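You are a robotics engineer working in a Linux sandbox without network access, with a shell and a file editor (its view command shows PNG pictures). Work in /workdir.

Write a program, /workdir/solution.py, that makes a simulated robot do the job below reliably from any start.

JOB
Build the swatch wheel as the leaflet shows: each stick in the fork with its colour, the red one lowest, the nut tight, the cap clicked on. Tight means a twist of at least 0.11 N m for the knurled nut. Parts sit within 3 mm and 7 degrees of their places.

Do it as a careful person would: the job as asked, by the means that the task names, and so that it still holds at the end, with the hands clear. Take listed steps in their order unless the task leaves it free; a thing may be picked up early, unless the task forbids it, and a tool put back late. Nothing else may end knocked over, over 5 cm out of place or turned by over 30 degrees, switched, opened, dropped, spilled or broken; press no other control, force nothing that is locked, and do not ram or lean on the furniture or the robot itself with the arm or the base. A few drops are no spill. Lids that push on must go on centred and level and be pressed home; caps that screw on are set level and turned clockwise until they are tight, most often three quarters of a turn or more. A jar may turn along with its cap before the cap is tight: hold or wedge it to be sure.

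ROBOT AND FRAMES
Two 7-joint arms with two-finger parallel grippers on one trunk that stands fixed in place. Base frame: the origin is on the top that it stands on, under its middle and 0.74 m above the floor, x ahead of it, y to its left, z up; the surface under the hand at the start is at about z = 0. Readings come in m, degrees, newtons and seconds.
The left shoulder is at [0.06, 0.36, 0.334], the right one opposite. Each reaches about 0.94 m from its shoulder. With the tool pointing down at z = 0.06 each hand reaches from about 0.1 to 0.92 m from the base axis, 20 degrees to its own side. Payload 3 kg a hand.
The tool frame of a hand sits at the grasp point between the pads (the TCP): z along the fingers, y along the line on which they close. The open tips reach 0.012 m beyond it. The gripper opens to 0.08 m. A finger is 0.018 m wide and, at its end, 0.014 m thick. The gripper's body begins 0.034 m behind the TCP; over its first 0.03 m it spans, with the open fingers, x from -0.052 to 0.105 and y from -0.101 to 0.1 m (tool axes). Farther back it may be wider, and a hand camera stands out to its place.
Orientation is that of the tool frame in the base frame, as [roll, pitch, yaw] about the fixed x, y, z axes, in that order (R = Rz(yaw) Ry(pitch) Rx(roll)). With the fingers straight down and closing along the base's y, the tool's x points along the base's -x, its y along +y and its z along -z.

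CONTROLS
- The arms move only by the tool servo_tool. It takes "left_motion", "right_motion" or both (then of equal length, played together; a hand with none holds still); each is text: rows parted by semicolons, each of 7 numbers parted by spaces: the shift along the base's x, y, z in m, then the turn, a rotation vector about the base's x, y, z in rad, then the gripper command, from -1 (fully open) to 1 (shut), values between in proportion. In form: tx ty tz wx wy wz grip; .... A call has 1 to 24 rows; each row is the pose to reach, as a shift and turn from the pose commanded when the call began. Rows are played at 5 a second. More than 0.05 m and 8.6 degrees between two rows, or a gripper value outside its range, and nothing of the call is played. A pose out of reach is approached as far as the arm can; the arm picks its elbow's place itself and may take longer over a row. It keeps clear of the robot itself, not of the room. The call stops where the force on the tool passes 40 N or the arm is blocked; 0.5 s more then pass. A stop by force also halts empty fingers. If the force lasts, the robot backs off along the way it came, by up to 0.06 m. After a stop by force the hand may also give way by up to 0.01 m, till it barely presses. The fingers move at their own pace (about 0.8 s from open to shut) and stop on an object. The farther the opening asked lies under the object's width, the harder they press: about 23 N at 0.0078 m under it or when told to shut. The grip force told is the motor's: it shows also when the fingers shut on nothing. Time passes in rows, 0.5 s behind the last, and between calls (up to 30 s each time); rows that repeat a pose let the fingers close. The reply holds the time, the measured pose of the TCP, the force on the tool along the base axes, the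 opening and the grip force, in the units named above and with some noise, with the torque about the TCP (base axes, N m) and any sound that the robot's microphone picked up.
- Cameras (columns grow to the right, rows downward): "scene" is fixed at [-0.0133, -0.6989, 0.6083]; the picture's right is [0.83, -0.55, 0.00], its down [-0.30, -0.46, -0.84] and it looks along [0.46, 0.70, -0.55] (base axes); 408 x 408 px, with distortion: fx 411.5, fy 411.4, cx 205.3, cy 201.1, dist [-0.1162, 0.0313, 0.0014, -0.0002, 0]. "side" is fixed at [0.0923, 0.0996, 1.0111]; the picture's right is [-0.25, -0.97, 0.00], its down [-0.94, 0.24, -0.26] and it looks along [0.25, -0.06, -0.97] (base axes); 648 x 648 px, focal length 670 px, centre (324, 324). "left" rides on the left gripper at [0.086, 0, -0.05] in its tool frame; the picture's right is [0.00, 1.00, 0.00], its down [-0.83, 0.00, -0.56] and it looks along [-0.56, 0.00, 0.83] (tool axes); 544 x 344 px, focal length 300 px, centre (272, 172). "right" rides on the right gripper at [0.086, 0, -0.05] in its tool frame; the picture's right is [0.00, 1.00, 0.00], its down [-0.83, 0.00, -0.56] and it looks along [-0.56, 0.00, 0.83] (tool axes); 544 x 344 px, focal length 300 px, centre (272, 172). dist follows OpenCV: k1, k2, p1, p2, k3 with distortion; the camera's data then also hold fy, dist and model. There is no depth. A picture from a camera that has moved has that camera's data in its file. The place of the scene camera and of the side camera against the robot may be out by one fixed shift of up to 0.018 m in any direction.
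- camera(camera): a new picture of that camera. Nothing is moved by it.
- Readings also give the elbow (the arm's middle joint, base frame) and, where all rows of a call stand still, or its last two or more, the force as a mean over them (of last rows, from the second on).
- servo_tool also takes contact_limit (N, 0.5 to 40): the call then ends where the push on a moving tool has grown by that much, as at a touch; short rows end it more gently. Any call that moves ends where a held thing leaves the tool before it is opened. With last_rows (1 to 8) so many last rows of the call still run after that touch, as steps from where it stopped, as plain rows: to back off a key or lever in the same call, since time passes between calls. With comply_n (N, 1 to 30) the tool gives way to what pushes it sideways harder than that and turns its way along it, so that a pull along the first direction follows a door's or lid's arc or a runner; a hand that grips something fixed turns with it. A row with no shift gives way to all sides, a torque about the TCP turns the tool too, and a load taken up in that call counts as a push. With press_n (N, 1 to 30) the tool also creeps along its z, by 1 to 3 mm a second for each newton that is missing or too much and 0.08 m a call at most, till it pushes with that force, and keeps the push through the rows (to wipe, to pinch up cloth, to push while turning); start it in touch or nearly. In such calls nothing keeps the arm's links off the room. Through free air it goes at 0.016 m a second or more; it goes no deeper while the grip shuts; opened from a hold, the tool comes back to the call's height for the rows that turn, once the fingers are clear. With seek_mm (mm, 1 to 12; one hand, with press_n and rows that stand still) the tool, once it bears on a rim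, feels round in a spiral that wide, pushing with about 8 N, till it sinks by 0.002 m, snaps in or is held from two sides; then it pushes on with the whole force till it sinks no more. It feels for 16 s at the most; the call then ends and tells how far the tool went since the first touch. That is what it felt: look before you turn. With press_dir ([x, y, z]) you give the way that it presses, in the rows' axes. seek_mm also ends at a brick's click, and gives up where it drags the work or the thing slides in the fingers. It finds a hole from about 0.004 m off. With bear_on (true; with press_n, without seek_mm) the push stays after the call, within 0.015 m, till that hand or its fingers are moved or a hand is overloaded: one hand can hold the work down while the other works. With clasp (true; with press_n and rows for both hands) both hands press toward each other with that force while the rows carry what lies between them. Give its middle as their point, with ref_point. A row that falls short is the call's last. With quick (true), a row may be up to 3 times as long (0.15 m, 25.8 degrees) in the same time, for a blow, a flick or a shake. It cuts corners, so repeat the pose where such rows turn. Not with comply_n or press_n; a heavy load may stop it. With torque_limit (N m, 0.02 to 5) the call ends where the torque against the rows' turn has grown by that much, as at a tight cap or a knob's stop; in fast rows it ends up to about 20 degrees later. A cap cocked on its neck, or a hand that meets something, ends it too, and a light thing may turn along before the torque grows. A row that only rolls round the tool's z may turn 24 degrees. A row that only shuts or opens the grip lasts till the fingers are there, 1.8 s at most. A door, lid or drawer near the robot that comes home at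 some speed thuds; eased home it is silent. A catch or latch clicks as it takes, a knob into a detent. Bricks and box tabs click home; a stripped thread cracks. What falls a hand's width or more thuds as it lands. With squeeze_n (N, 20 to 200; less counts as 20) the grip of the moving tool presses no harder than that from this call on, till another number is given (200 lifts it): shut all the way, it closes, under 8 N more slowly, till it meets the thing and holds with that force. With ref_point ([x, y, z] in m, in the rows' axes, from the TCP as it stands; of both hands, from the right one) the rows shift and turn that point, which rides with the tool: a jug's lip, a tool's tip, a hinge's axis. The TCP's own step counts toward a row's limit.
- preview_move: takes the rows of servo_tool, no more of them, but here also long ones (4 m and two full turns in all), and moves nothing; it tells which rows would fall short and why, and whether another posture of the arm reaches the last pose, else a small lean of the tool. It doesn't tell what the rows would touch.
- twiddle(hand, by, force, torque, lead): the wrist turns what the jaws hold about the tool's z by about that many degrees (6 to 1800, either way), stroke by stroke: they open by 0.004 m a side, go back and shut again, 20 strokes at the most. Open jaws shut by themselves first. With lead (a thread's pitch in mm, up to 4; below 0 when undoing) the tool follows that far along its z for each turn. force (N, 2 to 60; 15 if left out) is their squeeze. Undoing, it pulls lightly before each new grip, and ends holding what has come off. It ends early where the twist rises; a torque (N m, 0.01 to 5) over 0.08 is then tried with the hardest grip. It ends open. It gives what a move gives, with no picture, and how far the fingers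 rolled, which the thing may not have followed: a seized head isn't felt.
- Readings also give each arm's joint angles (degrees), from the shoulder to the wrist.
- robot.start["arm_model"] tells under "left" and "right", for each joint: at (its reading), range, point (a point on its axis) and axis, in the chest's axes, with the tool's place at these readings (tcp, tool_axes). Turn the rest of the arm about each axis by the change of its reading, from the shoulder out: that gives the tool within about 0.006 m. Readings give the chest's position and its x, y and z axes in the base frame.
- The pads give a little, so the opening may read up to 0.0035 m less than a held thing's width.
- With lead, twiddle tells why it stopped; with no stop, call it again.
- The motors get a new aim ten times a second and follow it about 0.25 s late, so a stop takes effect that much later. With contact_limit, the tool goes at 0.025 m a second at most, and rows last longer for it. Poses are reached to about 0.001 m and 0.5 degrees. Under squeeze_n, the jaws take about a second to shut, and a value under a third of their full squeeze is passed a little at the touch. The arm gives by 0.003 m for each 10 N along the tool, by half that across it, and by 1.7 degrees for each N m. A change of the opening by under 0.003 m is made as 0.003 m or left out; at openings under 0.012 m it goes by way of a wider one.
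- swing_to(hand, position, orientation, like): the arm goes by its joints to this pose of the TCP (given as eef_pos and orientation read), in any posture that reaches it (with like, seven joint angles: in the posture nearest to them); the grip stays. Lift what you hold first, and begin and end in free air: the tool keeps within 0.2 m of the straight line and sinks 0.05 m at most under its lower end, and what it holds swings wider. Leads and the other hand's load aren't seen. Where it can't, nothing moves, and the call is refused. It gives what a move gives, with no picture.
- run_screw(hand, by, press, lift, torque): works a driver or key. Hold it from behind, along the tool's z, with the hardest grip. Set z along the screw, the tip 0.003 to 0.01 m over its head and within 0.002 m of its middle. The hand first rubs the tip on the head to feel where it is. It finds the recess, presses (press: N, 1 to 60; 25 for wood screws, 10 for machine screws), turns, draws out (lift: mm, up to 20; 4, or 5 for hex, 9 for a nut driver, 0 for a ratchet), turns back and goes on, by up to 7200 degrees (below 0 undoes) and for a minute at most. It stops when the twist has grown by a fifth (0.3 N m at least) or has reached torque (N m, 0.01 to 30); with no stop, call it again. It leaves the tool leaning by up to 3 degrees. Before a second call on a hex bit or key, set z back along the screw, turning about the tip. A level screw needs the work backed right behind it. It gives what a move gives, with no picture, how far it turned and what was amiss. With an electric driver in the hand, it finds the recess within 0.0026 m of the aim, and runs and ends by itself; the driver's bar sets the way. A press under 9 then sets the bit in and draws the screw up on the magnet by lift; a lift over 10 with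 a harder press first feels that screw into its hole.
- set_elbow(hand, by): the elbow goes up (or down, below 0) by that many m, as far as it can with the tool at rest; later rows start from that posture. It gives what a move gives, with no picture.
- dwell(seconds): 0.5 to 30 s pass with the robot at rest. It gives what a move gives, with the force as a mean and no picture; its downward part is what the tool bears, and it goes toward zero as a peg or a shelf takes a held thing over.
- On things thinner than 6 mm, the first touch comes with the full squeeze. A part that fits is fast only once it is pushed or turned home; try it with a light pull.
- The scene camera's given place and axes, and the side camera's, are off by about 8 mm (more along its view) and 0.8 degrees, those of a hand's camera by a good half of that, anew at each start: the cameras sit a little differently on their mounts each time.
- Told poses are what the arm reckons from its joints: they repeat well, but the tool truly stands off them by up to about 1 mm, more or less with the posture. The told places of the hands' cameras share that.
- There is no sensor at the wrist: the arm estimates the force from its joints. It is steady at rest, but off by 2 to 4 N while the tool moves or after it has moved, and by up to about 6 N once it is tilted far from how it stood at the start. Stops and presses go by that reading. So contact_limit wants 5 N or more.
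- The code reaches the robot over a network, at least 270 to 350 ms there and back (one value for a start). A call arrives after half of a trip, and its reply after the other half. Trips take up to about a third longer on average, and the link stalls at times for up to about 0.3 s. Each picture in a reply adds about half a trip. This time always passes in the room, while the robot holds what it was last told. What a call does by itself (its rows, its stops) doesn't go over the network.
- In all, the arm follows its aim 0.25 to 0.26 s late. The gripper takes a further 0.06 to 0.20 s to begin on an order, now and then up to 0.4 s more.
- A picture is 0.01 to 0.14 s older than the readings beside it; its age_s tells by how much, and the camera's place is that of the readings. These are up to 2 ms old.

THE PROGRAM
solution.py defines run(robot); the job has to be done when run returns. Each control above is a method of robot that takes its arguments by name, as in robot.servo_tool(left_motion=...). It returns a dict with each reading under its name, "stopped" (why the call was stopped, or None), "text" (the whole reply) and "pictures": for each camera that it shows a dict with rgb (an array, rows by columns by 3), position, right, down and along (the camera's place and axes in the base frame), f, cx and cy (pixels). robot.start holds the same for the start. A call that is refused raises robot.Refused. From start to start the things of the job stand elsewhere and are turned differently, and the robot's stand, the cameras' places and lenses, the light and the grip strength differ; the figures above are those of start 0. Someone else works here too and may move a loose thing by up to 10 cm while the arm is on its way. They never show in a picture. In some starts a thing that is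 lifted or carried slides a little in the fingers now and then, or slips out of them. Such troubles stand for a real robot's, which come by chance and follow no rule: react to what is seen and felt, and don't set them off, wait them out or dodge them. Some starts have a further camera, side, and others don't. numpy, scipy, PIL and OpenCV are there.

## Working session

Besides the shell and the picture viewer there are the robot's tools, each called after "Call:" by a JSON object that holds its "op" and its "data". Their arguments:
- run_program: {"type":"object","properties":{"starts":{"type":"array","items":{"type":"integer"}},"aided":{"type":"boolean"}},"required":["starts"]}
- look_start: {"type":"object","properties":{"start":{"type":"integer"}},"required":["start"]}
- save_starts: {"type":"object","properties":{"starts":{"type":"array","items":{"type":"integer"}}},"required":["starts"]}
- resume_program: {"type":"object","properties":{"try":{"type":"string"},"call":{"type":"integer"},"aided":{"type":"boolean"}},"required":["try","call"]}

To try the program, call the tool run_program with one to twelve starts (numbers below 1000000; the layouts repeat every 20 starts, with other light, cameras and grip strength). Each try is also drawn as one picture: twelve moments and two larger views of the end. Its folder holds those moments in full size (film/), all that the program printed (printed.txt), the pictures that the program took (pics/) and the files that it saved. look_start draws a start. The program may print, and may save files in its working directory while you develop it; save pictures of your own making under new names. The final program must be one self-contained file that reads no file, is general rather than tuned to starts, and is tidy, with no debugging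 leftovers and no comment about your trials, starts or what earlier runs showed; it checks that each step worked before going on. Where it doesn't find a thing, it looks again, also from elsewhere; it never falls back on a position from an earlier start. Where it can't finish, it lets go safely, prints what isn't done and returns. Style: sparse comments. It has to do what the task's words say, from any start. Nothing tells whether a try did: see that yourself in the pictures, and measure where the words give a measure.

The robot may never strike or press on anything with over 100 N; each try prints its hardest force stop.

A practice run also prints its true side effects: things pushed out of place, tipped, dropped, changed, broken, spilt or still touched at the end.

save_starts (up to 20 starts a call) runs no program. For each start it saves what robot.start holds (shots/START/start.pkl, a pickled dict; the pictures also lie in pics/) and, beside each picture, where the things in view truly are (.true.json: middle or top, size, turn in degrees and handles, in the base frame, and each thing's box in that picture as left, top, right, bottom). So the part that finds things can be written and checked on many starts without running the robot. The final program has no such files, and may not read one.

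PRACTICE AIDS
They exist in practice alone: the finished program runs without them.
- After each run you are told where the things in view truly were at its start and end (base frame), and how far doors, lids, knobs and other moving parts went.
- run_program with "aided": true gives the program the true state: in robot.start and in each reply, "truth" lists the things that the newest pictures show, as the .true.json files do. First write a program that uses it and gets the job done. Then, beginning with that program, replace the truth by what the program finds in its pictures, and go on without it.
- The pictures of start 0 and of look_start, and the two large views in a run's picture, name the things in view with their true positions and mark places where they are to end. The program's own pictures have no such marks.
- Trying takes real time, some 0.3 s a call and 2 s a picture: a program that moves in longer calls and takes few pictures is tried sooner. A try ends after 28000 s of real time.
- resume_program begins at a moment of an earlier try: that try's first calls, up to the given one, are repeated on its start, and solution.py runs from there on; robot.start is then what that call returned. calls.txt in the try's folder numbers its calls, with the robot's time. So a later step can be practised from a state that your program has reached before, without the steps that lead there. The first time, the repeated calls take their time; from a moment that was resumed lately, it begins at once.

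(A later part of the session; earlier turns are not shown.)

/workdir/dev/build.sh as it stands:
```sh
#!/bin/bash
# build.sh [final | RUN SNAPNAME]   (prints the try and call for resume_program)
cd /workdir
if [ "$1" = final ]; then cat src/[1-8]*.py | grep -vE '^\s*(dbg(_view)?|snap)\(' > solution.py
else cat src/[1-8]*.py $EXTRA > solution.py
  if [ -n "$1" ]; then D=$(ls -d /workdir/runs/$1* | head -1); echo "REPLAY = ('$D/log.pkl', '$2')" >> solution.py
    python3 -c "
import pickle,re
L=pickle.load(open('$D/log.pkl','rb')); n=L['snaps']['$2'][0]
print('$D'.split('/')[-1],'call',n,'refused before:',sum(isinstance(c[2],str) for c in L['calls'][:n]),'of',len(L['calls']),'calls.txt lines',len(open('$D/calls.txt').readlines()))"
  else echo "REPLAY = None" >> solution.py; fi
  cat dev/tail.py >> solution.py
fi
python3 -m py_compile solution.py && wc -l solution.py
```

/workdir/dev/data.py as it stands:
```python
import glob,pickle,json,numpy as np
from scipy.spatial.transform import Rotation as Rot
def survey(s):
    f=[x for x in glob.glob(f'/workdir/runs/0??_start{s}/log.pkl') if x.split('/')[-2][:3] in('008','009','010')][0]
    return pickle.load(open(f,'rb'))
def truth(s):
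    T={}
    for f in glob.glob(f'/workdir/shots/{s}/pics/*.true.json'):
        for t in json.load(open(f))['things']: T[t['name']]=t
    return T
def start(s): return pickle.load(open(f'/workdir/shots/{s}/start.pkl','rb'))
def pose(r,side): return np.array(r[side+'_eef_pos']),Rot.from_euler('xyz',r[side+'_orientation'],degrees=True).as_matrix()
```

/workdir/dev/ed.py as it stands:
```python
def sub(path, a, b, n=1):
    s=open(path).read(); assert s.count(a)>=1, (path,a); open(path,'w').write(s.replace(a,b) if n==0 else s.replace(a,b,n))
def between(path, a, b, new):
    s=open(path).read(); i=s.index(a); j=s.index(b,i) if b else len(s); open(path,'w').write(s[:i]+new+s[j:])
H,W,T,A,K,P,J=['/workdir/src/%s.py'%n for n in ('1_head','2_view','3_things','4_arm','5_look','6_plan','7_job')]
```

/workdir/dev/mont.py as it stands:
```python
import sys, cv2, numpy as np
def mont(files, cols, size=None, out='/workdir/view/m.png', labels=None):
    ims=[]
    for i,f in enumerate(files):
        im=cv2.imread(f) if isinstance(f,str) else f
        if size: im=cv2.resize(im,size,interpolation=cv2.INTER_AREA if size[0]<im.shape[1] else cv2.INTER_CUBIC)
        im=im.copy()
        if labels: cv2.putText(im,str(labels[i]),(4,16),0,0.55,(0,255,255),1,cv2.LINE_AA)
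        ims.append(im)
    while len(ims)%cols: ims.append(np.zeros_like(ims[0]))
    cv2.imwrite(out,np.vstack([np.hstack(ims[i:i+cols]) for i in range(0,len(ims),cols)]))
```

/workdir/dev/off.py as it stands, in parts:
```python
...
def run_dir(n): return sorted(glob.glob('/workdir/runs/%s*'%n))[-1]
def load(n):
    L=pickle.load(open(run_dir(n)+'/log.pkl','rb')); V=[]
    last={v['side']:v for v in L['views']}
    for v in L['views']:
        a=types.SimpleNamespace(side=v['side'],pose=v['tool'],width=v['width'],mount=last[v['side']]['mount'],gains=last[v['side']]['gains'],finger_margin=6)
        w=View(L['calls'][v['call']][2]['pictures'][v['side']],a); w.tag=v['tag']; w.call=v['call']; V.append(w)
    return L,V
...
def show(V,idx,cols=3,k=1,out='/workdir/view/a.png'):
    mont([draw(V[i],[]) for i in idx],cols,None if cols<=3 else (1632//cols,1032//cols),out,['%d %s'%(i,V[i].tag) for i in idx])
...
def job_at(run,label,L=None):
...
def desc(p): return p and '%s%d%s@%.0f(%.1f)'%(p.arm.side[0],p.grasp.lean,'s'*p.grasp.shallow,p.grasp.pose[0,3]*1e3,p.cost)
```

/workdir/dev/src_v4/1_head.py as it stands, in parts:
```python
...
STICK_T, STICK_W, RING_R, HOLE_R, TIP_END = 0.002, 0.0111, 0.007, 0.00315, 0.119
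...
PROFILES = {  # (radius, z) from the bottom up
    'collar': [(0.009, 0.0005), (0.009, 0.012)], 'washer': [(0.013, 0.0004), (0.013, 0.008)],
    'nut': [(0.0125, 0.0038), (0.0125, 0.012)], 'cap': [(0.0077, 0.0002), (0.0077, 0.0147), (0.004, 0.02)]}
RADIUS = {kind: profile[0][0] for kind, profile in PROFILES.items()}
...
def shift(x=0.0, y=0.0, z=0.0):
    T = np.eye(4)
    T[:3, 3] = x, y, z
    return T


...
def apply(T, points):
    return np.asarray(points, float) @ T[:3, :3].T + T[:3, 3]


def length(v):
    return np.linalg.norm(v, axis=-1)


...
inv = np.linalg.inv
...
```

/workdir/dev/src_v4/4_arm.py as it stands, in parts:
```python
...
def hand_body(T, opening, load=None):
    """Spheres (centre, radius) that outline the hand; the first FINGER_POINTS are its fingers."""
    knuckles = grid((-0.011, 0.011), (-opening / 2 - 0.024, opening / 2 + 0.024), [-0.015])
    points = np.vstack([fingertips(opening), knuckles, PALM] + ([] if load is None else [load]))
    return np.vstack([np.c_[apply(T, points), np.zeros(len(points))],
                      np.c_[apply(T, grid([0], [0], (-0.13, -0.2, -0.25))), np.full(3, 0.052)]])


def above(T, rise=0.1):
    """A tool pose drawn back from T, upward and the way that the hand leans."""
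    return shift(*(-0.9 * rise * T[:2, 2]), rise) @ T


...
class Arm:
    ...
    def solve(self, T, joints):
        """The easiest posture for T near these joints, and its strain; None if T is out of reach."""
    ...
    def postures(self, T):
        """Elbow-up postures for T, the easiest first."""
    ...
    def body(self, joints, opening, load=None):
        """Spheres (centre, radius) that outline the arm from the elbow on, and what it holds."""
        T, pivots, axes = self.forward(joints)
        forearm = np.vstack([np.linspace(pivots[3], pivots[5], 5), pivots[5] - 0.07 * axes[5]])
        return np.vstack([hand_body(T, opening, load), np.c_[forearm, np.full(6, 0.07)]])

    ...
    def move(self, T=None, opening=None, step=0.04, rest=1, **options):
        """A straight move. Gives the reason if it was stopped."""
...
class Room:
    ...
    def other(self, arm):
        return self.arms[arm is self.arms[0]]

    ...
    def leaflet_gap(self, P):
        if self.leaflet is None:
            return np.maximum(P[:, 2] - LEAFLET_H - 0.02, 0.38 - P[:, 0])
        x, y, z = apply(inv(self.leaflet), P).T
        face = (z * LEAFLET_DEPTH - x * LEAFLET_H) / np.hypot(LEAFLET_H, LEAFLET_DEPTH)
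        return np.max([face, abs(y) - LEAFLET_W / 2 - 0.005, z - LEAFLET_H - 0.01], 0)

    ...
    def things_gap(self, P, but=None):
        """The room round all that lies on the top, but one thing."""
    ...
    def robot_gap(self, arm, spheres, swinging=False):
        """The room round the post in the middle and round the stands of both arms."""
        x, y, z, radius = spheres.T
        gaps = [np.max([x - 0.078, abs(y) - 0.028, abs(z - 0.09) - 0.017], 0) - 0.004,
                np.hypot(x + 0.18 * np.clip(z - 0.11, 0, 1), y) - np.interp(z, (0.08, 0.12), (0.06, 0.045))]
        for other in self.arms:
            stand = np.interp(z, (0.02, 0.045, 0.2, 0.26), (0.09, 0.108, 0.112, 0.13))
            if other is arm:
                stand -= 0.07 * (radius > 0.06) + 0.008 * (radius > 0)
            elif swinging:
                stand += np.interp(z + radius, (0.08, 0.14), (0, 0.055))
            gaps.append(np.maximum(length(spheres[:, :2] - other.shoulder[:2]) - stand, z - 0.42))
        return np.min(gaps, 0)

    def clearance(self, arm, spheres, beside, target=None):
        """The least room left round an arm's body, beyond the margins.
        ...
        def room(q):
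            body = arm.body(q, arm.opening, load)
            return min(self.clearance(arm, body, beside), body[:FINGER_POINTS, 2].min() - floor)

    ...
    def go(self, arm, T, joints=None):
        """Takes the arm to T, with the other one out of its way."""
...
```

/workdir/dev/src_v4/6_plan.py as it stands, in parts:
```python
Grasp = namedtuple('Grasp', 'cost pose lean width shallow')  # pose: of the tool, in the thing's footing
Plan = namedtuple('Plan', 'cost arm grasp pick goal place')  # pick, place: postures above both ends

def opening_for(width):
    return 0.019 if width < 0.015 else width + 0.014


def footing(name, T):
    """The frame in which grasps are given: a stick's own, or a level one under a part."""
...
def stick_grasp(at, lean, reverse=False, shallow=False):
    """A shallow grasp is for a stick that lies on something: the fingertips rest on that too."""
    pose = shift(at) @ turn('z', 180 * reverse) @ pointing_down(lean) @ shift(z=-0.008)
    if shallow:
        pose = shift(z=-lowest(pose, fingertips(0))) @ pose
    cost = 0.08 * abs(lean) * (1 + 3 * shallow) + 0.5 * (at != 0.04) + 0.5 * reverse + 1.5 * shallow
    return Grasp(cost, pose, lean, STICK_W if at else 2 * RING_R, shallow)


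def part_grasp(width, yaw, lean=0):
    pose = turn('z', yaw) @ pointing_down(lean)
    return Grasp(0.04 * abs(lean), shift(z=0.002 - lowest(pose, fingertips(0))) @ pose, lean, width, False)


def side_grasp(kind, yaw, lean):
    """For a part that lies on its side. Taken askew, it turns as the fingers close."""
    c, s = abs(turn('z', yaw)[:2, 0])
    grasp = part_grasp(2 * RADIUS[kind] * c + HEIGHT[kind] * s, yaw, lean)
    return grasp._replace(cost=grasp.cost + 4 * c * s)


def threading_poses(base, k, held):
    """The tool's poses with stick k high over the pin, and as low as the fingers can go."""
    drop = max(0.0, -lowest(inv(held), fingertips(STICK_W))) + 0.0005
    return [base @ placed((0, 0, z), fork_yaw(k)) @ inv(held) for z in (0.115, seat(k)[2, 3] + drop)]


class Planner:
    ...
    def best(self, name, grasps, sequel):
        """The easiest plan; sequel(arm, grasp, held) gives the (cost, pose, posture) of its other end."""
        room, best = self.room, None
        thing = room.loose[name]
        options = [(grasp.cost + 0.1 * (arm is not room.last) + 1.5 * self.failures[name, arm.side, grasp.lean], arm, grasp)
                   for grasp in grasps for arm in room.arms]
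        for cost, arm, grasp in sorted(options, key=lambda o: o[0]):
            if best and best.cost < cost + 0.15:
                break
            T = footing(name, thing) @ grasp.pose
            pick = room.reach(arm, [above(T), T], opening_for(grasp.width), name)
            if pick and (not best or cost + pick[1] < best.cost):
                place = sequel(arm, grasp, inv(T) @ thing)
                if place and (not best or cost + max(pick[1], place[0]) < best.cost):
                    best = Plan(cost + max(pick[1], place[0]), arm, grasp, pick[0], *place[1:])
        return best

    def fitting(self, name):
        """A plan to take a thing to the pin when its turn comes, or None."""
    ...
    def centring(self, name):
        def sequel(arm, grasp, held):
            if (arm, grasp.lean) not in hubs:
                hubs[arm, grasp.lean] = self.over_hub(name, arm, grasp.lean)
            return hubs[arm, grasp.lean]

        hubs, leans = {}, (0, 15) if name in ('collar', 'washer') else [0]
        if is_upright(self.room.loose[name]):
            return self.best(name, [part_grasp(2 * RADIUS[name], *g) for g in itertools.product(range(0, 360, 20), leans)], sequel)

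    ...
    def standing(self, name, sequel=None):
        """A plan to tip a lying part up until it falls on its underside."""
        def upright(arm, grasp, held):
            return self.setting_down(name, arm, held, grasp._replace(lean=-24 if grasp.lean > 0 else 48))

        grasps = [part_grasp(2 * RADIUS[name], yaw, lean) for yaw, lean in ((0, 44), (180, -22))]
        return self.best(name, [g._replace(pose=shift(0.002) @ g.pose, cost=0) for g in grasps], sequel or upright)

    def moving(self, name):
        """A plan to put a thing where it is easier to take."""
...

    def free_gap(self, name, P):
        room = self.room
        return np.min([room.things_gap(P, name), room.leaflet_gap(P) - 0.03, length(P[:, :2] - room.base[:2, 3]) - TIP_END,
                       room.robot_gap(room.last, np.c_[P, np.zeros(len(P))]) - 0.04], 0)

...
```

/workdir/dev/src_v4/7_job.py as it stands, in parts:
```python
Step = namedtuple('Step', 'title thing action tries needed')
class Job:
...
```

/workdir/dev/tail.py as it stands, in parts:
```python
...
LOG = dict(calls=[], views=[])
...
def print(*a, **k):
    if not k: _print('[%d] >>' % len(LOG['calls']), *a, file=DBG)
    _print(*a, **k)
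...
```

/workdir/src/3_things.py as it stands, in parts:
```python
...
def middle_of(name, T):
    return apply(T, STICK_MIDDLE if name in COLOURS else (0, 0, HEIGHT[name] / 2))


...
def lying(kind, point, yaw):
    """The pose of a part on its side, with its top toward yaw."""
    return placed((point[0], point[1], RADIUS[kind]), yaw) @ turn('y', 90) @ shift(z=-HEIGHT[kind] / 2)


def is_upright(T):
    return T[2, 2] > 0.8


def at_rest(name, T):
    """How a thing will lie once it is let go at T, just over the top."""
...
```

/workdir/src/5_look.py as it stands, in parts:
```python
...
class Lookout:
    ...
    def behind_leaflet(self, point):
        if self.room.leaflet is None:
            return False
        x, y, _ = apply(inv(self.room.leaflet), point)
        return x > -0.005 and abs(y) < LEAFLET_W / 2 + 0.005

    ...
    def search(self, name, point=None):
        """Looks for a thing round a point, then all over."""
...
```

```bash
cd /workdir/dev; grep -l preview_move *.py src_v*/* ; cat > t41.py <<'EOF'
from off import *
job=job_at('039_start109','ready cap'); room=job.room; arm=room.arms[1]
room.loose['cap']=lying('cap',(.1124,-.4511),-14.5); F=footing('cap',room.loose['cap'])
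print(arm.shoulder,arm.limits.T)
for head in (-100,-80,-60,-40,-20):
  for lean,flip in ((30,0),(40,0),(46,0),(52,0),(-24,180)):
    g=side_grasp('cap',head+14.5+flip,lean); T=F@g.pose; h=hand_body(T,opening_for(g.width)); gap=room.robot_gap(arm,h)-h[:,3]
    ps=arm.postures(T); i=gap.argmin()
    print(head,lean,'robot gap %.0f'%(gap.min()*1e3),apply(inv(T),h[i,:3])*1e3,'z %.0f'%(h[i,2]*1e3),'table %.0f'%((h[22:,2]-h[22:,3]).min()*1e3),[(q.round(),round(c,1)) for q,c in ps[:1]])
EOF
python3 t41.py; cat x3.py | head -30
```

```text
x2.py
[ 0.06 -0.36  0.33] [[-164.  -99. -164.    6. -164.  -33. -209.]
 [ 164.   99.  164.  174.  164.  179.  119.]]
-100 30 robot gap -57 [105. -20. -68.] z 128 table 28 []
-100 40 robot gap -47 [ 90. -20. -46.] z 110 table 16 [(array([ 28.,  66., -63., 171.,  87.,  94., -37.]), 5.8)]
-100 46 robot gap -40 [ 90. -20. -46.] z 114 table 9 [(array([ 22.,  68., -62., 167.,  82.,  97., -39.]), 3.1)]
-100 52 robot gap -32 [ 90. -20. -46.] z 116 table 2 [(array([-31.,  26., -36., 167.,  48.,  55., -22.]), 1.5)]
-100 -24 robot gap -39 [-52.  20. -43.] z 77 table 22 []
-80 30 robot gap -65 [105. -20. -68.] z 128 table 28 []
-80 40 robot gap -48 [ 90. -20. -46.] z 110 table 16 [(array([ 44.,  79., -62., 169.,  88., 103., -45.]), 4.4)]
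-80 46 robot gap -39 [ 90. -20. -46.] z 114 table 9 [(array([ 24.,  55., -60., 166.,  71.,  80., -42.]), 2.5)]
-80 52 robot gap -29 [ 90. -20. -46.] z 116 table 2 [(array([-30.,  24., -29., 167.,  33.,  50., -18.]), 1.1)]
-80 -24 robot gap -38 [-52.  20. -43.] z 77 table 22 []
-60 30 robot gap -62 [105.   0. -68.] z 128 table 28 []
-60 40 robot gap -44 [ 90.   0. -46.] z 110 table 16 [(array([ 58.,  84., -60., 169.,  87., 104., -52.]), 4.0)]
-60 46 robot gap -34 [ 90.  -0. -46.] z 114 table 9 [(array([ 37.,  58., -59., 166.,  69.,  78., -48.]), 2.4)]
-60 52 robot gap -24 [ 90.   0. -46.] z 116 table 2 [(array([-48.,  20.,  -9., 168.,   7.,  45.,  -5.]), 1.1)]
-60 -24 robot gap -34 [-52.  -0. -43.] z 77 table 22 []
-40 30 robot gap -65 [105.  20. -68.] z 128 table 28 []
-40 40 robot gap -48 [ 90.  20. -46.] z 110 table 16 [(array([-145.,   47.,   61.,  170.,  -73.,   69.,   40.]), 4.9)]
-40 46 robot gap -39 [ 90.  20. -46.] z 114 table 9 [(array([-144.,   55.,   60.,  166.,  -71.,   79.,   42.]), 2.6)]
-40 52 robot gap -29 [ 90.  20. -46.] z 116 table 2 [(array([-90.,  24.,  29., 167., -33.,  50.,  18.]), 1.1)]
-40 -24 robot gap -38 [-52. -20. -43.] z 77 table 22 []
-20 30 robot gap -57 [105.  20. -68.] z 128 table 28 []
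-20 40 robot gap -47 [ 90.  20. -46.] z 110 table 16 [(array([-144.,   59.,   63.,  171.,  -84.,   86.,   36.]), 5.9)]
-20 46 robot gap -40 [ 90.  20. -46.] z 114 table 9 [(array([-142.,   68.,   62.,  167.,  -82.,   97.,   39.]), 3.1)]
-20 52 robot gap -32 [ 90.  20. -46.] z 116 table 2 [(array([-89.,  27.,  36., 167., -48.,  55.,  22.]), 1.5)]
-20 -24 robot gap -39 [-52. -20. -43.] z 77 table 22 []


def brief(r, side):
    keep = [l for l in r['text'].split('\n') if not l.startswith(('right_' if side == 'left' else 'left_', 'chest', side + '_elbow', side + '_joint', side + '_gripper_force', side + '_contact', side + ' joints'))]
    print(' | '.join(keep).replace(side + '_', ''))


def nut_z(self, arm):
    v = arm.look()
    b, sh = fit_base(v, self.room.base, self.room.placed_sticks())
    if sh > .5: self.room.base = placed((*b[:2, 3], 0), yaw_of(b))
    zs = np.arange(.05, .085, .0005); poses = [b @ shift(z=z) for z in zs]
    sc = outline_scores(v, part_outline('nut', apply(inv(b @ shift(z=.063)), v.eye)), poses)
    T, s2 = fit_part(v, 'nut', poses[sc.argmax()], (.0003, .0003, .002, .1, .1, .1))
    print('base', b[:3, 3] * 1e3, '%.2f %.2f' % (yaw_of(b), sh), 'nut', (inv(b) @ T)[:3, 3] * 1e3, '%.2f' % s2, 'tool', (inv(b) @ v.tool)[:3, 3] * 1e3)
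    return b, (inv(b) @ T)[2, 3]


def roll(arm, deg, dz=0, rows=None, **o):
    n = rows or int(np.ceil(abs(deg) / 20)); grip = 1 - arm.opening / .04
    R = [np.r_[0, 0, dz * k / n, 0, 0, -np.radians(deg) * k / n, grip] for k in list(range(1, n + 1)) + [n, n]]
    r = arm.read(arm.robot.servo_tool(**{arm.side + '_motion': '; '.join(' '.join('%.6f' % v for v in row) for row in R)}, **o))
    if r['stopped'] or 'press_n' in o: arm.aim = arm.pose.copy()
    else: arm.aim = shift(*arm.aim[:3, 3]) @ shift(z=dz) @ turn('z', -deg) @ shift(*-arm.aim[:3, 3]) @ arm.aim
    return r


def cap_z(self, arm):
    v = arm.look()
    b, sh = fit_base(v, self.room.base, self.room.placed_sticks())
```

```bash
cd /workdir/dev; cat x2.py; grep -l "preview" ../runs/*/calls.txt; for d in $(grep -l "preview" ../runs/*/calls.txt | xargs -n1 dirname | tail -1); do head -c 3500 $d/printed.txt; done
```

```text
def explore(self):
    self.room.leaflet = placed((0.51, 0, 0), 4)
    L, R = self.arms
    for arm in self.arms:
        arm.move(shift(-0.03, 0, 0.39 - arm.aim[2, 3]) @ arm.aim)
    LOG['probe'] = []
    arm = L
    arm.move(opening=0.04)
    for name, c, azs, d0 in (('own', (0.06, 0.36), (-60, -20), 0.33), ('other', (0.06, -0.36), (35, 70), 0.31), ('post', (0, 0), (0, 45, -45), 0.29)):
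        for az in azs:
            u = np.array([np.cos(np.radians(az)), np.sin(np.radians(az)), 0])
            for yaw, lean in ((0, 0), (0, 20), (0, 38), (90, 0), (-90, 0), (180, 0), (180, -22), (50, 30), (-50, 30)):
                G = placed(np.r_[c, 0] + d0 * u, az + yaw) @ part_grasp(lean)
                T = shift(z=0.12) @ G
                try:
                    self.go(arm, T)
                except Trouble as e:
                    continue
                rows = '; '.join('%f %f -0.12 0 0 0 0' % tuple(-u[:2] * 0.01 * k) for k in range(24))
                text = self.robot.preview_move(left_motion=rows)['text']
                LOG['probe'].append((name, az, yaw, lean, G, u, d0, arm.joints, text))
Job.build = explore
../runs/019_start0/calls.txt
../runs/024_start0/calls.txt
calls 101 views 0 cpu 2
```

```bash
cd /workdir/dev; python3 - <<'EOF'
from off import *
import re
L=pickle.load(open('/workdir/runs/024_start0/log.pkl','rb')) if 'probe' in pickle.load(open('/workdir/runs/024_start0/log.pkl','rb')) else pickle.load(open('/workdir/runs/019_start0/log.pkl','rb'))
for i,(name,az,yaw,lean,G,u,d0,q,text) in enumerate(L['probe']):
    if name!='post': print(name,az,yaw,lean,d0,re.sub(r'\s+',' ',text)[:330 if i in (1,2,20) else 110])
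EOF
```

```text
own -60 0 0 0.33 left hand would fall short: row 13, 14, 15, 16, 17, 18, 19, 20, 21, 22, 23, 24 (row 13: the arm would meet the
own -60 0 20 0.33 left hand would fall short: row 15, 16, 17, 18, 19, 20, 21, 22, 23, 24 (row 15: the arm would meet the robot's body; short by 0.005 m and 0.0 degrees; no clear posture reaches the last pose from here)
own -60 0 38 0.33 left hand would fall short: row 20, 21, 22, 23, 24 (row 20: the arm would meet the robot's body; short by 0.01 m and 0.0 degrees; no clear posture reaches the last pose from here; it does with the tool turned by [26.0, 15.0, 0.0] degrees about the base axes)
own -60 90 0 0.33 left hand would fall short: row 14, 15, 16, 17, 18, 19, 20, 21, 22, 23, 24 (row 14: the arm would meet the rob
own -60 -90 0 0.33 left hand would fall short: row 14, 15, 16, 17, 18, 19, 20, 21, 22, 23, 24 (row 14: joint 4, 6 at its end (1 i
own -60 180 0 0.33 left hand would fall short: row 19, 20, 21, 22, 23, 24 (row 19: the arm would meet the robot's body; short by 
own -60 180 -22 0.33 left hand would fall short: row 17, 18, 19, 20, 21, 22, 23, 24 (row 17: joint 4, 7 at its end (1 is at the sho
own -60 50 30 0.33 left hand would fall short: row 19, 20, 21, 22, 23, 24 (row 19: the arm would meet the robot's body; short by 
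own -60 -50 30 0.33 left hand would fall short: row 19, 20, 21, 22, 23, 24 (row 19: the arm would meet the robot's body; short by 
own -20 0 0 0.33 left hand would fall short: row 14, 15, 16, 17, 18, 19, 20, 21, 22, 23, 24 (row 14: joint 4, 6 at its end (1 i
own -20 0 20 0.33 left hand would fall short: row 17, 18, 19, 20, 21, 22, 23, 24 (row 17: the arm would meet the robot's body; s
own -20 0 38 0.33 left hand would fall short: row 20, 21, 22, 23, 24 (row 20: the arm would meet the robot's body; short by 0.00
own -20 90 0 0.33 left hand would fall short: row 14, 15, 16, 17, 18, 19, 20, 21, 22, 23, 24 (row 14: the arm would meet the rob
own -20 -90 0 0.33 left hand would fall short: row 14, 15, 16, 17, 18, 19, 20, 21, 22, 23, 24 (row 14: the arm would meet the rob
own -20 180 0 0.33 left hand would fall short: row 19, 20, 21, 22, 23, 24 (row 19: the arm would meet the robot's body; short by 
own -20 180 -22 0.33 left hand would fall short: row 17, 18, 19, 20, 21, 22, 23, 24 (row 17: joint 4, 7 at its end (1 is at the sho
own -20 50 30 0.33 left hand would fall short: row 20, 21, 22, 23, 24 (row 20: the arm would meet the robot's body; short by 0.00
own -20 -50 30 0.33 left hand would fall short: row 19, 20, 21, 22, 23, 24 (row 19: the arm would meet the robot's body; short by 
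other 35 0 0 0.31 left hand would fall short: row 11, 12, 13, 14, 15, 16, 17, 18, 19, 20, 21, 22, 23, 24 (row 11: the arm would 
other 35 0 20 0.31 left hand would fall short: row 14, 15, 16, 17, 18, 19, 20, 21, 22, 23, 24 (row 14: the arm would meet the rob
other 35 0 38 0.31 left hand would fall short: row 18, 19, 20, 21, 22, 23, 24 (row 18: the arm would meet the robot's body; short by 0.01 m and 0.0 degrees; no clear posture reaches the last pose from here)
other 35 90 0 0.31 left hand would fall short: row 12, 13, 14, 15, 16, 17, 18, 19, 20, 21, 22, 23, 24 (row 12: the arm would meet
other 35 -90 0 0.31 left hand would fall short: row 12, 13, 14, 15, 16, 17, 18, 19, 20, 21, 22, 23, 24 (row 12: the arm would meet
other 35 180 0 0.31 left hand would fall short: row 17, 18, 19, 20, 21, 22, 23, 24 (row 17: the arm would meet the robot's body; s
other 35 180 -22 0.31 left hand would fall short: row 19, 20, 21, 22, 23, 24 (row 19: the arm would meet the robot's body; short by 
other 35 50 30 0.31 left hand would fall short: row 16, 17, 18, 19, 20, 21, 22, 23, 24 (row 16: the arm would meet the other arm; 
other 35 -50 30 0.31 left hand would fall short: row 18, 19, 20, 21, 22, 23, 24 (row 18: the arm would meet the robot's body; short
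other 70 0 0 0.31 left hand would fall short: row 11, 12, 13, 14, 15, 16, 17, 18, 19, 20, 21, 22, 23, 24 (row 11: the arm would 
other 70 0 20 0.31 left hand would fall short: row 14, 15, 16, 17, 18, 19, 20, 21, 22, 23, 24 (row 14: the arm would meet the rob
other 70 0 38 0.31 left hand would fall short: row 18, 19, 20, 21, 22, 23, 24 (row 18: the arm would meet the robot's body; short
other 70 90 0 0.31 left hand would fall short: row 12, 13, 14, 15, 16, 17, 18, 19, 20, 21, 22, 23, 24 (row 12: the arm would meet
other 70 -90 0 0.31 left hand would fall short: row 12, 13, 14, 15, 16, 17, 18, 19, 20, 21, 22, 23, 24 (row 12: the arm would meet
other 70 180 0 0.31 left hand would fall short: row 17, 18, 19, 20, 21, 22, 23, 24 (row 17: the arm would meet the robot's body; s
other 70 180 -22 0.31 left hand would fall short: row 19, 20, 21, 22, 23, 24 (row 19: the arm would meet the robot's body; short by 
other 70 50 30 0.31 left hand would fall short: row 18, 19, 20, 21, 22, 23, 24 (row 18: the arm would meet the robot's body; short
other 70 -50 30 0.31 left hand would fall short: row 18, 19, 20, 21, 22, 23, 24 (row 18: the arm would meet the robot's body; short
```

```bash
cd /workdir/dev; grep -h "PLAN.*lean \(50\|40\|-24\)" ../runs/03[689]*/dbg.txt | cut -c1-60 | head -5; python3 - <<'EOF'
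import pickle,numpy as np
W=pickle.load(open('world.pkl','rb'))
print([(s,(w['cap'][:2,3]*100).round().astype(int).tolist(),round(min(np.hypot(w['cap'][0,3]-.06,w['cap'][1,3]-y) for y in(.36,-.36))*1e3)) for s,w in (W.items() if isinstance(W,dict) else enumerate(W)) if w['cap'] is not None])
EOF
cat > x4.py <<'EOF'


def probe(self):
    room = self.room; arm = room.arms[1]; LOG['probe'] = []
    u = np.array([np.cos(np.radians(-60)), np.sin(np.radians(-60)), 0]); c = arm.shoulder * (1, 1, 0)
    for phi in (0, 20, 35, 50, -35):
        for lean in (50,):
            G = shift(*(c + .16 * u)) @ part_grasp(0, -60 + 180 + phi + 180, lean).pose
            try: room.go(arm, above(G))
            except Trouble as e: print(phi, e); continue
            for opening in (0.03, 0.08):
                way = G[:3, 3] - arm.aim[:3, 3]
                rows = '; '.join('%f %f %f 0 0 0 %f' % (*(way - u * (0.012 + 0.002 * k)), 1 - opening / .04) for k in range(24))
                arm.move(opening=opening, rest=3)
                text = self.robot.preview_move(right_motion=rows)['text']
                import re
                m = re.search(r'\(row (\d+): ([^;]*)', text); k = int(m[1]) - 2 if m else 23
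                h = hand_body(shift(*(-u * (0.012 + 0.002 * k))) @ G, opening); r = length(h[:, :2] - c[:2]) - h[:, 3]
                print(phi, lean, opening, 'tcp r', 148 - 2 * k, m and m[2], 'tips %.0f knuckles %.0f palm %.0f cam %.0f' % tuple(1e3 * r[s].min() for s in (slice(0, 18), slice(18, 22), slice(22, 67), slice(130, 140))))
Job.steps = lambda self: [Step('lay the cap ready', None, partial(probe, self), 1, True)]
EOF
EXTRA=dev/x4.py ./build.sh 039_start109 'ready cap'
```

```text
[63] PLAN nut right 2.48 lean 40 [ 0.    0.   16.98] [ -6.46
[73] PLAN grey left 3.06 lean -24 [-3.25  0.    7.31] [ 73.4
[141] PLAN cap right 1.45 lean -24 [ 0.    0.   16.62] [ -41
[107] PLAN cap right 2.53 lean 50 [ 0.    0.   16.61] [-16.3
[90] PLAN yellow left 3.84 lean 40 [65.14  0.    6.13] [ -4.
[(0, [16, -12], 261), (1, [42, -49], 383), (2, [25, -52], 250), (3, [25, -22], 232), (4, [55, -30], 498), (5, [52, -41], 458), (6, [14, -12], 255), (7, [48, -38], 424), (8, [34, -28], 296), (9, [60, -11], 597), (10, [19, -7], 322), (11, [48, -23], 439), (12, [66, 7], 660), (13, [62, -4], 642), (14, [38, -26], 339), (15, [20, -39], 145), (16, [36, -31], 300), (17, [42, -8], 453), (18, [50, -15], 483), (19, [58, -3], 612)]
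039_start109 call 122 refused before: 0 of 622 calls.txt lines 622
1889 solution.py
```

Call:
{"op": "resume_program", "data": {"try": "039_start109", "call": 122}}

```text
start 109: the program ran to its end; ended at 256 s after 27 calls; force stops 0; side effects: none; picture: runs/040_start109/film.png
truly, at the start (base frame, m): hub collar middle [0.274, 0.086, 0.006], turned 69.0 degrees; red display stick middle [0.415, 0.181, 0.018], turned 13.0 degrees; orange display stick middle [0.3, -0.264, 0.018], turned -1.0 degrees; yellow display stick middle [0.394, 0.274, 0.018], turned 13.0 degrees; green display stick middle [0.43, 0.118, 0.018], turned 13.0 degrees; teal display stick middle [0.299, -0.328, 0.018], turned -1.0 degrees; blue display stick middle [0.408, 0.212, 0.018], turned 13.0 degrees; purple display stick middle [0.301, -0.232, 0.018], turned -1.0 degrees; pink display stick middle [0.298, -0.392, 0.018], turned -1.0 degrees; white display stick middle [0.422, 0.15, 0.018], turned 13.0 degrees; beige display stick middle [0.3, -0.296, 0.018], turned -1.0 degrees; brown display stick middle [0.401, 0.243, 0.018], turned 13.0 degrees; grey display stick middle [0.437, 0.087, 0.018], turned 13.0 degrees; black display stick middle [0.298, -0.36, 0.018], turned -1.0 degrees; hub washer middle [0.292, 0.195, 0.004], turned -16.0 degrees; knurled nut middle [0.48, -0.27, 0.006], turned 149.0 degrees
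truly, at the end (base frame, m): hub collar middle [0.274, 0.086, 0.006], turned 69.0 degrees; red display stick middle [0.415, 0.181, 0.018], turned 13.0 degrees; orange display stick middle [0.45, -0.39, 0.002], turned 0.0 degrees; yellow display stick middle [0.394, 0.274, 0.018], turned 13.0 degrees; green display stick middle [0.43, 0.118, 0.018], turned 13.0 degrees; teal display stick middle [0.299, -0.328, 0.018], turned -1.0 degrees; blue display stick middle [0.408, 0.212, 0.018], turned 13.0 degrees; purple display stick middle [0.421, -0.301, 0.002], turned -45.0 degrees; pink display stick middle [0.298, -0.392, 0.018], turned -1.0 degrees; white display stick middle [0.422, 0.15, 0.018], turned 13.0 degrees; beige display stick middle [0.3, -0.296, 0.018], turned -1.0 degrees; brown display stick middle [0.401, 0.243, 0.018], turned 13.0 degrees; grey display stick middle [0.437, 0.087, 0.018], turned 13.0 degrees; black display stick middle [0.298, -0.36, 0.018], turned -1.0 degrees; hub washer middle [0.292, 0.195, 0.004], turned -16.0 degrees; knurled nut middle [0.48, -0.27, 0.006], turned 149.0 degrees
0 50 0.03 tcp r 116 the arm would meet the robot's body tips 102 knuckles 127 palm 131 cam 93
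0 50 0.08 tcp r 116 the arm would meet the robot's body tips 109 knuckles 136 palm 131 cam 93
20 50 0.03 tcp r 118 the arm would meet the robot's body tips 97 knuckles 115 palm 126 cam 91
20 50 0.08 tcp r 118 the arm would meet the robot's body tips 96 knuckles 118 palm 126 cam 91
35 50 0.03 tcp r 118 the arm would meet the robot's body tips 90 knuckles 105 palm 112 cam 88
35 50 0.08 tcp r 118 the arm would meet the robot's body tips 83 knuckles 101 palm 112 cam 88
50 50 0.03 tcp r 126 the arm would meet the robot's body tips 94 knuckles 103 palm 96 cam 96
50 50 0.08 tcp r 128 the arm would meet the robot's body tips 80 knuckles 93 palm 98 cam 98
-35 50 0.03 tcp r 118 the arm would meet the robot's body tips 90 knuckles 105 palm 112 cam 88
-35 50 0.08 tcp r 118 the arm would meet the robot's body tips 83 knuckles 101 palm 112 cam 88
The swatch wheel is built.
calls 149 views 31 cpu 1
```

```bash
cd /workdir/dev; python3 - <<'EOF'
from ed import *
sub(A,"stand -= 0.07 * (radius > 0.06) + 0.008 * (radius > 0)","stand -= np.select([radius > 0.06, radius > 0], [0.078, 0.008], 0.012)")
sub(P,"'cost pose lean width shallow')","'cost pose lean width opening shallow')")
sub(P,'''def opening_for(width):
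    return 0.019 if width < 0.015 else width + 0.014


''','')
sub(P,"STICK_W if at else 2 * RING_R, shallow)","STICK_W if at else 2 * RING_R, 0.019, shallow)")
sub(P,"lean, width, False)","lean, width, width + 0.014, False)")
sub(P,"[above(T), T], opening_for(grasp.width), name)\n            if pick","[above(T), T], grasp.opening, name)\n            if pick")
sub(P,"opening_for(grasp.width)","grasp.width + 0.014")
sub(J,"opening_for(grasp.width)","grasp.opening")
sub(P,'''def threading_poses(''','''def sweeping(grasp, side, back):
    """The grasp with the hand wide open and off to one side, so that one finger sweeps the part in."""
    way = grasp.pose[:3, 1] * side * (0.037 - grasp.width / 2) - grasp.pose[:3, 2] * (back, back, 0)
    return grasp._replace(cost=grasp.cost + 2 + 200 * back, pose=shift(*way) @ grasp.pose, opening=0.08)


def threading_poses(''')
between(P,"        if is_upright(self.room.loose[name]):\n            return self.best(name, [part_grasp(2 * RADIUS[name], *g) for g in itertools.product(range(0, 360, 10), leans)]","    def free_gap",'''        grasp_at = partial(part_grasp, 2 * RADIUS[name]) if is_upright(self.room.loose[name]) else partial(side_grasp, name)
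        grasps = [grasp_at(yaw, lean) for yaw in range(0, 360, 10) for lean in leans]
        return self.best(name, grasps + [sweeping(g, *way) for g in grasps if g.lean == 50
                                         for way in itertools.product((-1, 1), (0, 0.005))], sequel)

''')
EOF
cat > t42.py <<'EOF'
from off import *
import multiprocessing as mp
JOBS={}
def trial(seed):
    rng=np.random.default_rng(seed); r=['039_start104','039_start108','039_start109','038_start103','038_start106','038_start107','038_start110','038_start111'][seed%8]
    if r not in JOBS: JOBS[r]=pickle.load(open(run_dir(r)+'/log.pkl','rb'))
    job=job_at(r,'ready collar',JOBS[r]); room=job.room; P=job.planner
    name=rng.choice(['cap','cap','nut','collar'])
    while True:
        if rng.random()<.4:
            a=rng.uniform(-1.5,1.5); p=np.array([.06,.36*rng.choice([-1,1]),0])+rng.uniform(.1,.16)*np.array([np.cos(a),np.sin(a),0])
        else: p=np.array([rng.uniform(.08,.6),rng.uniform(-.52,.52),0])
        if room.things_gap(p[None],name)[0]>.025 and room.leaflet_gap(p[None])[0]>.025 and not job.lookout.behind_leaflet(p) and min(length(p[:2]-a.shoulder[:2]) for a in room.arms)>.1 and length(p)>.1: break
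    yaw=rng.uniform(0,360); room.loose[name]=lying('cap',p,yaw) if name=='cap' else shift(*p)
    t0=time.time(); o=[]; plan=None
    for _ in range(4):
        plan=P.fitting(name)
        if plan and plan.cost<5: break
        lies=name in PROFILES and not is_upright(room.loose[name])
        move=lies and P.standing(name) or P.moving(name)
        if not move or (plan and plan.cost<move.cost+3): break
        held=inv(footing(name,room.loose[name])@move.grasp.pose)@room.loose[name]; held[1,3]-=middle_of(name,held)[1]
        room.loose[name]=at_rest(name,move.goal@held); o.append(desc(move)+'w'*(move.grasp.opening==.08))
    return bool(plan),r[-3:],name,(p[:2]*1e3).round(),round(yaw),'stand %.0f'%(1e3*min(length(p[:2]-a.shoulder[:2]) for a in room.arms)),'things %.0f leaf %.0f'%(room.things_gap(p[None],name)[0]*1e3,room.leaflet_gap(p[None])[0]*1e3),o,round(time.time()-t0)
if __name__=='__main__':
    job=job_at('039_start109','ready cap'); job.room.loose['cap']=lying('cap',(.1124,-.4511),-14.5); m=job.planner.moving('cap'); print(desc(m),m and m.grasp)
    with mp.Pool(2) as p: R=p.map(trial,range(int(sys.argv[1])),8)
    print(sum(r[0] for r in R),len(R),'max time',max(r[-1] for r in R),'sweeps',sum('w' in ''.join(r[-2]) for r in R))
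    for r in R:
        if not r[0]: print(*r[1:])
EOF
time OMP_NUM_THREADS=1 python3 t42.py 240
```

```text
Traceback (most recent call last):
  File "/workdir/dev/t42.py", line 26, in <module>
    job=job_at('039_start109','ready cap'); job.room.loose['cap']=lying('cap',(.1124,-.4511),-14.5); m=job.planner.moving('cap'); print(desc(m),m and m.grasp)
  File "/workdir/dev/off.py", line 80, in job_at
    job=U(io.BytesIO(L['snaps'][label][2])).load(); fresh=Job(rb)
TypeError: Grasp.__new__() missing 1 required positional argument: 'shallow'

real	0m0.602s
user	0m0.427s
sys	0m0.137s
```

```bash
cd /workdir/dev; echo "Grasp.__new__.__defaults__=(None,)" >> off.py; echo "Grasp.__new__.__defaults__=(None,)" >> tail.py; time OMP_NUM_THREADS=1 timeout 560 python3 t42.py 240
```

```text
None Nonemultiprocessing.pool.RemoteTraceback: 
"""
Traceback (most recent call last):
  File "/workdir/dev/t42.py", line 23, in trial
    room.loose[name]=at_rest(name,move.goal@held); o.append(desc(move)+'w'*(move.grasp.opening==.08))
                                                                       ~~~^^~~~~~~~~~~~~~~~~~~~~~~~~
TypeError: can't multiply sequence by non-int of type 'numpy.bool'
"""

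The above exception was the direct cause of the following exception:

Traceback (most recent call last):
  File "/workdir/dev/t42.py", line 27, in <module>
    with mp.Pool(2) as p: R=p.map(trial,range(int(sys.argv[1])),8)
                            ~~~~~^^^^^^^^^^^^^^^^^^^^^^^^^^^^^^^^^
TypeError: can't multiply sequence by non-int of type 'numpy.bool'

real	4m46.857s
user	8m45.787s
sys	0m31.733s
```

```bash
cd /workdir/dev; sed -i "s/'w'\*(move.grasp.opening==.08)/'w'*int(move.grasp.opening==.08)/" t42.py; cat > t43.py <<'EOF'
from off import *
job=job_at('039_start109','ready cap'); room=job.room; arm=room.arms[1]
room.loose['cap']=lying('cap',(.1124,-.4511),-14.5); F=footing('cap',room.loose['cap']); beside=room.other(arm).home_body
for yaw in range(-90,11,10):
  for side in (-1,1):
   for back in (0,.005):
    g=sweeping(side_grasp('cap',yaw,50),side,back); T=F@g.pose; h=hand_body(T,.08); gap=room.robot_gap(arm,h)-h[:,3]; i=gap.argmin()
    if gap.min()>-.008:
        ps=arm.postures(above(T)); r=ps and arm.solve(T,ps[0][0])
        print(yaw,side,back,'gap %.0f'%(gap.min()*1e3),apply(inv(T),h[i,:3])*1e3,'clear %.0f %.0f'%(room.clearance(arm,h,beside,'cap')*1e3,room.clearance(arm,hand_body(above(T),.08),beside)*1e3),r and (r[0].round(),round(r[1],1),room.clearance(arm,arm.body(r[0],.08),beside,'cap')))
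EOF
python3 t43.py
```

```text
-90 1 0 gap -6 [  18. -100.  -35.] clear -6 39 (array([-36.,  22., -29., 168.,  50.,  53., -16.]), 1.5, -0.0058805668450003235)
-90 1 0.005 gap -2 [  18. -100.  -35.] clear -2 43 (array([-41.,  22., -26., 167.,  48.,  51., -15.]), 1.3, -0.002050638197683044)
-80 1 0 gap -6 [ 90. -20. -46.] clear -6 42 (array([-32.,  22., -29., 167.,  45.,  51., -16.]), 1.3, -0.00637906701949939)
-80 1 0.005 gap -4 [ 90. -20. -46.] clear -4 46 (array([-38.,  21., -25., 167.,  42.,  50., -14.]), 1.1, -0.0036538089638041837)
-70 1 0.005 gap -7 [ 90. -20. -46.] clear -7 48 (array([-33.,  21., -24., 167.,  37.,  49., -14.]), 1.0, -0.006928784757996478)
-20 -1 0.005 gap -6 [ 90.  20. -46.] clear -6 48 (array([-85.,  21.,  23., 167., -37.,  49.,  14.]), 1.0, -0.005865698178189438)
-10 -1 0 gap -5 [ 90.  20. -46.] clear -5 43 (array([-86.,  22.,  27., 167., -45.,  51.,  16.]), 1.3, -0.004588790654730196)
-10 -1 0.005 gap -2 [ 90.  20. -46.] clear -2 46 (array([-81.,  21.,  24., 167., -42.,  50.,  14.]), 1.1, -0.0019650908917450693)
0 -1 0 gap -7 [ 18. 100. -35.] clear -7 39 (array([-82.,  22.,  28., 168., -51.,  52.,  16.]), 1.5, -0.007311977475152581)
0 -1 0.005 gap -3 [ 18. 100. -35.] clear -3 43 (array([-77.,  21.,  25., 167., -48.,  51.,  14.]), 1.3, -0.0034864261531035584)
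```

```bash
cd /workdir/dev; python3 - <<'EOF'
from ed import *
sub(A,"[0.078, 0.008], 0.012)","[0.078, 0.008], 0.015)")
sub(P,"(0, 0.005))]","(0, 0.004, 0.008))]")
EOF
time OMP_NUM_THREADS=1 timeout 560 python3 t42.py 240
```

```text
r50@27(8.2) Grasp(cost=np.float64(4.800000000000001), pose=array([[ 0.  ,  1.  ,  0.  ,  0.03],
       [ 0.64, -0.  ,  0.77, -0.  ],
       [ 0.77,  0.  , -0.64,  0.02],
       [ 0.  ,  0.  ,  0.  ,  1.  ]]), lean=50, width=np.float64(0.020000000000000004), opening=0.08, shallow=False)
real	9m20.018s
user	0m2.675s
sys	0m0.346s
```

```bash
cd /workdir/dev; pkill -f t42.py; cat > x5.py <<'EOF'
STEPS = 1
EOF
EXTRA=dev/x5.py ./build.sh 039_start109 'ready cap'
```

```text
039_start109 call 122 refused before: 0 of 622 calls.txt lines 622
1874 solution.py
```

Call:
{"op": "resume_program", "data": {"try": "039_start109", "call": 122}}

```text
start 109: the program ran to its end; ended at 339 s after 61 calls; force stops 0; side effects: none; picture: runs/041_start109/film.png
truly, at the start (base frame, m): hub collar middle [0.274, 0.086, 0.006], turned 69.0 degrees; red display stick middle [0.415, 0.181, 0.018], turned 13.0 degrees; orange display stick middle [0.3, -0.264, 0.018], turned -1.0 degrees; yellow display stick middle [0.394, 0.274, 0.018], turned 13.0 degrees; green display stick middle [0.43, 0.118, 0.018], turned 13.0 degrees; teal display stick middle [0.299, -0.328, 0.018], turned -1.0 degrees; blue display stick middle [0.408, 0.212, 0.018], turned 13.0 degrees; purple display stick middle [0.301, -0.232, 0.018], turned -1.0 degrees; pink display stick middle [0.298, -0.392, 0.018], turned -1.0 degrees; white display stick middle [0.422, 0.15, 0.018], turned 13.0 degrees; beige display stick middle [0.3, -0.296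, 0.018], turned -1.0 degrees; brown display stick middle [0.401, 0.243, 0.018], turned 13.0 degrees; grey display stick middle [0.437, 0.087, 0.018], turned 13.0 degrees; black display stick middle [0.298, -0.36, 0.018], turned -1.0 degrees; hub washer middle [0.292, 0.195, 0.004], turned -16.0 degrees; knurled nut middle [0.48, -0.27, 0.006], turned 149.0 degrees
truly, at the end (base frame, m): hub collar middle [0.274, 0.086, 0.006], turned 69.0 degrees; red display stick middle [0.415, 0.181, 0.018], turned 13.0 degrees; orange display stick middle [0.45, -0.39, 0.002], turned 0.0 degrees; yellow display stick middle [0.394, 0.274, 0.018], turned 13.0 degrees; green display stick middle [0.43, 0.118, 0.018], turned 13.0 degrees; teal display stick middle [0.299, -0.328, 0.018], turned -1.0 degrees; blue display stick middle [0.408, 0.212, 0.018], turned 13.0 degrees; purple display stick middle [0.421, -0.301, 0.002], turned -45.0 degrees; pink display stick middle [0.298, -0.392, 0.018], turned -1.0 degrees; white display stick middle [0.422, 0.15, 0.018], turned 13.0 degrees; beige display stick middle [0.3, -0.296, 0.018], turned -1.0 degrees; brown display stick middle [0.401, 0.243, 0.018], turned 13.0 degrees; grey display stick middle [0.437, 0.087, 0.018], turned 13.0 degrees; black display stick middle [0.298, -0.36, 0.018], turned -1.0 degrees; hub washer middle [0.292, 0.195, 0.004], turned -16.0 degrees; knurled nut middle [0.48, -0.27, 0.006], turned 149.0 degrees
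The swatch wheel is built.
calls 183 views 42 cpu 12
```

```bash
cd /workdir/dev; (OMP_NUM_THREADS=1 nohup python3 t42.py 240 > /tmp/o42.txt 2>&1 &); grep -v "^\[[0-9]*\]   [lr]" ../runs/041_start109/dbg.txt | cut -c1-170 | head -40; grep -n "^\[1[23][0-9]\]   r" ../runs/041_start109/dbg.txt | cut -c1-90 | head -16; python3 - <<'EOF'
from off import *
L,V=load('041_start109'); show(V,list(range(31,42)),4)
EOF
```

```text
[122] ==== STEP ready cap
[125] view 31 view_from
[125] examine cap (array([ 112.25, -451.09,    7.66]), array([ 0.97, -0.25, -0.  ])) [0.93 0.62 0.49]
[125] PLAN cap right 6.46 lean 50 [  0.   -29.3   16.61] False [-35.02  -2.42   0.3  163.53 -16.59  67.94  -6.95] [-34.64  26.3    6.33 120.28  43.09  69.07  32.61]
[129] view 32 take
[129] part cap [ 112.2  -451.02    7.65] [-0.04  0.06 -0.01] 0.8909
[131] view 33 take
[131] part cap [ 112.47 -450.74    7.74] [0.27 0.29 0.09] 0.9144
[144] view 34 view_from
[148] view 35 view_from
[149] route 2
[153] view 36 view_from
[153] examine cap (array([ 543.22, -411.86,    7.67]), array([ 0.05, -1.  , -0.  ])) [0.82 0.53 0.49 0.82 0.55 0.53 0.84 0.52 0.45]
[153] PLAN cap right 0.39 lean -22 [ 2.   0.  16.5] False [ -20.34   16.32    4.25  132.03   29.31   43.08 -132.71] [-33.95  29.13   6.92 114.95  41.48  68.53  35.69]
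[157] view 37 take
[157] part cap [ 542.94 -411.48    7.62] [-0.28  0.38 -0.05] 0.8596
[159] view 38 take
[159] part cap [ 543.15 -410.04    7.97] [0.2  1.44 0.35] 0.723
[172] view 39 view_from
[176] view 40 view_from
[180] view 41 view_from
[180] examine cap (array([ 572.11, -428.04,    0.54]), array([-0., -0.,  1.])) [0.83 0.5  0.41 0.83 0.5  0.45 0.83 0.51 0.45]
[180] ==== STEP end
[183] >> The swatch wheel is built.
2:[122]   r [ 546.2 -164.3  275.6] w 0.08 F [0. 0. 0.] q [ 17.3  -0.3   4.6 127.7   0.   5
4:[123]   r [ 155.8 -492.7   45.1] w 0.0238 F [-0.9 -0.2  2.6] q [-49.3  10.1  -1.4 165.7 
5:[124]   r [ 156.1 -492.8   45. ] w 0.0798 F [-0.9 -0.2  2.6] q [-49.2  10.2  -1.4 165.6 
9:[126]   r [ 189.7 -526.5  120. ] w 0.0798 F [0.  0.2 3.8] q [-48.2  -1.9  -1.4 159.5  -3
10:[127]   r [ 181.5 -499.5  116.6] w 0.0798 F [-0.7 -0.4  0.8] q [-40.2  -2.5   5.7 163.5
11:[128]   r [ 181.4 -499.6  116.6] w 0.0798 F [-0.7 -0.4  0.8] q [-40.3  -2.4   5.6 163.5
14:[130]   r [ 130.  -486.1   41.9] w 0.0798 F [-1.9 -0.9  1.2] q [-36.7  11.8  -4.9 168.3
17:[132]   r [ 114.8 -481.6   17.2] w 0.0798 F [-0.5 -0.1  2.8] q [-36.7  18.4  -7.1 168.4
18:[133]   r [ 114.8 -481.6   17.1] w 0.0158 F [-0.5  0.   2.8] q [-36.7  18.4  -7.1 168.4
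19:[134]   r [ 114.2 -481.4   36.5] w 0.0158 F [-0.9 -2.2  1.8] q [-36.8  12.7  -6.9 170.2
20:[135]   r [ 167.9 -495.1  116.6] w 0.0158 F [-0.2  1.4  0.5] q [-33.3  -4.1  -2.6 165.7
21:[136]   r [ 540.8 -487.1  116.9] w 0.0158 F [-0.7  1.   1.2] q [-33.1  26.3   4.8 120.1
22:[137]   r [ 541.1 -487.1  116.8] w 0.0158 F [-0.8  1.3  1.1] q [-33.1  26.3   4.8 120. 
23:[138]   r [ 540.2 -428.1   31.4] w 0.0158 F [-1.  -1.1  1.3] q [-29.4  35.2   8.  122. 
24:[139]   r [ 540.6 -418.    17.3] w 0.0158 F [-0.1 -0.6  0.9] q [-28.8  37.1   8.6 121.8
```

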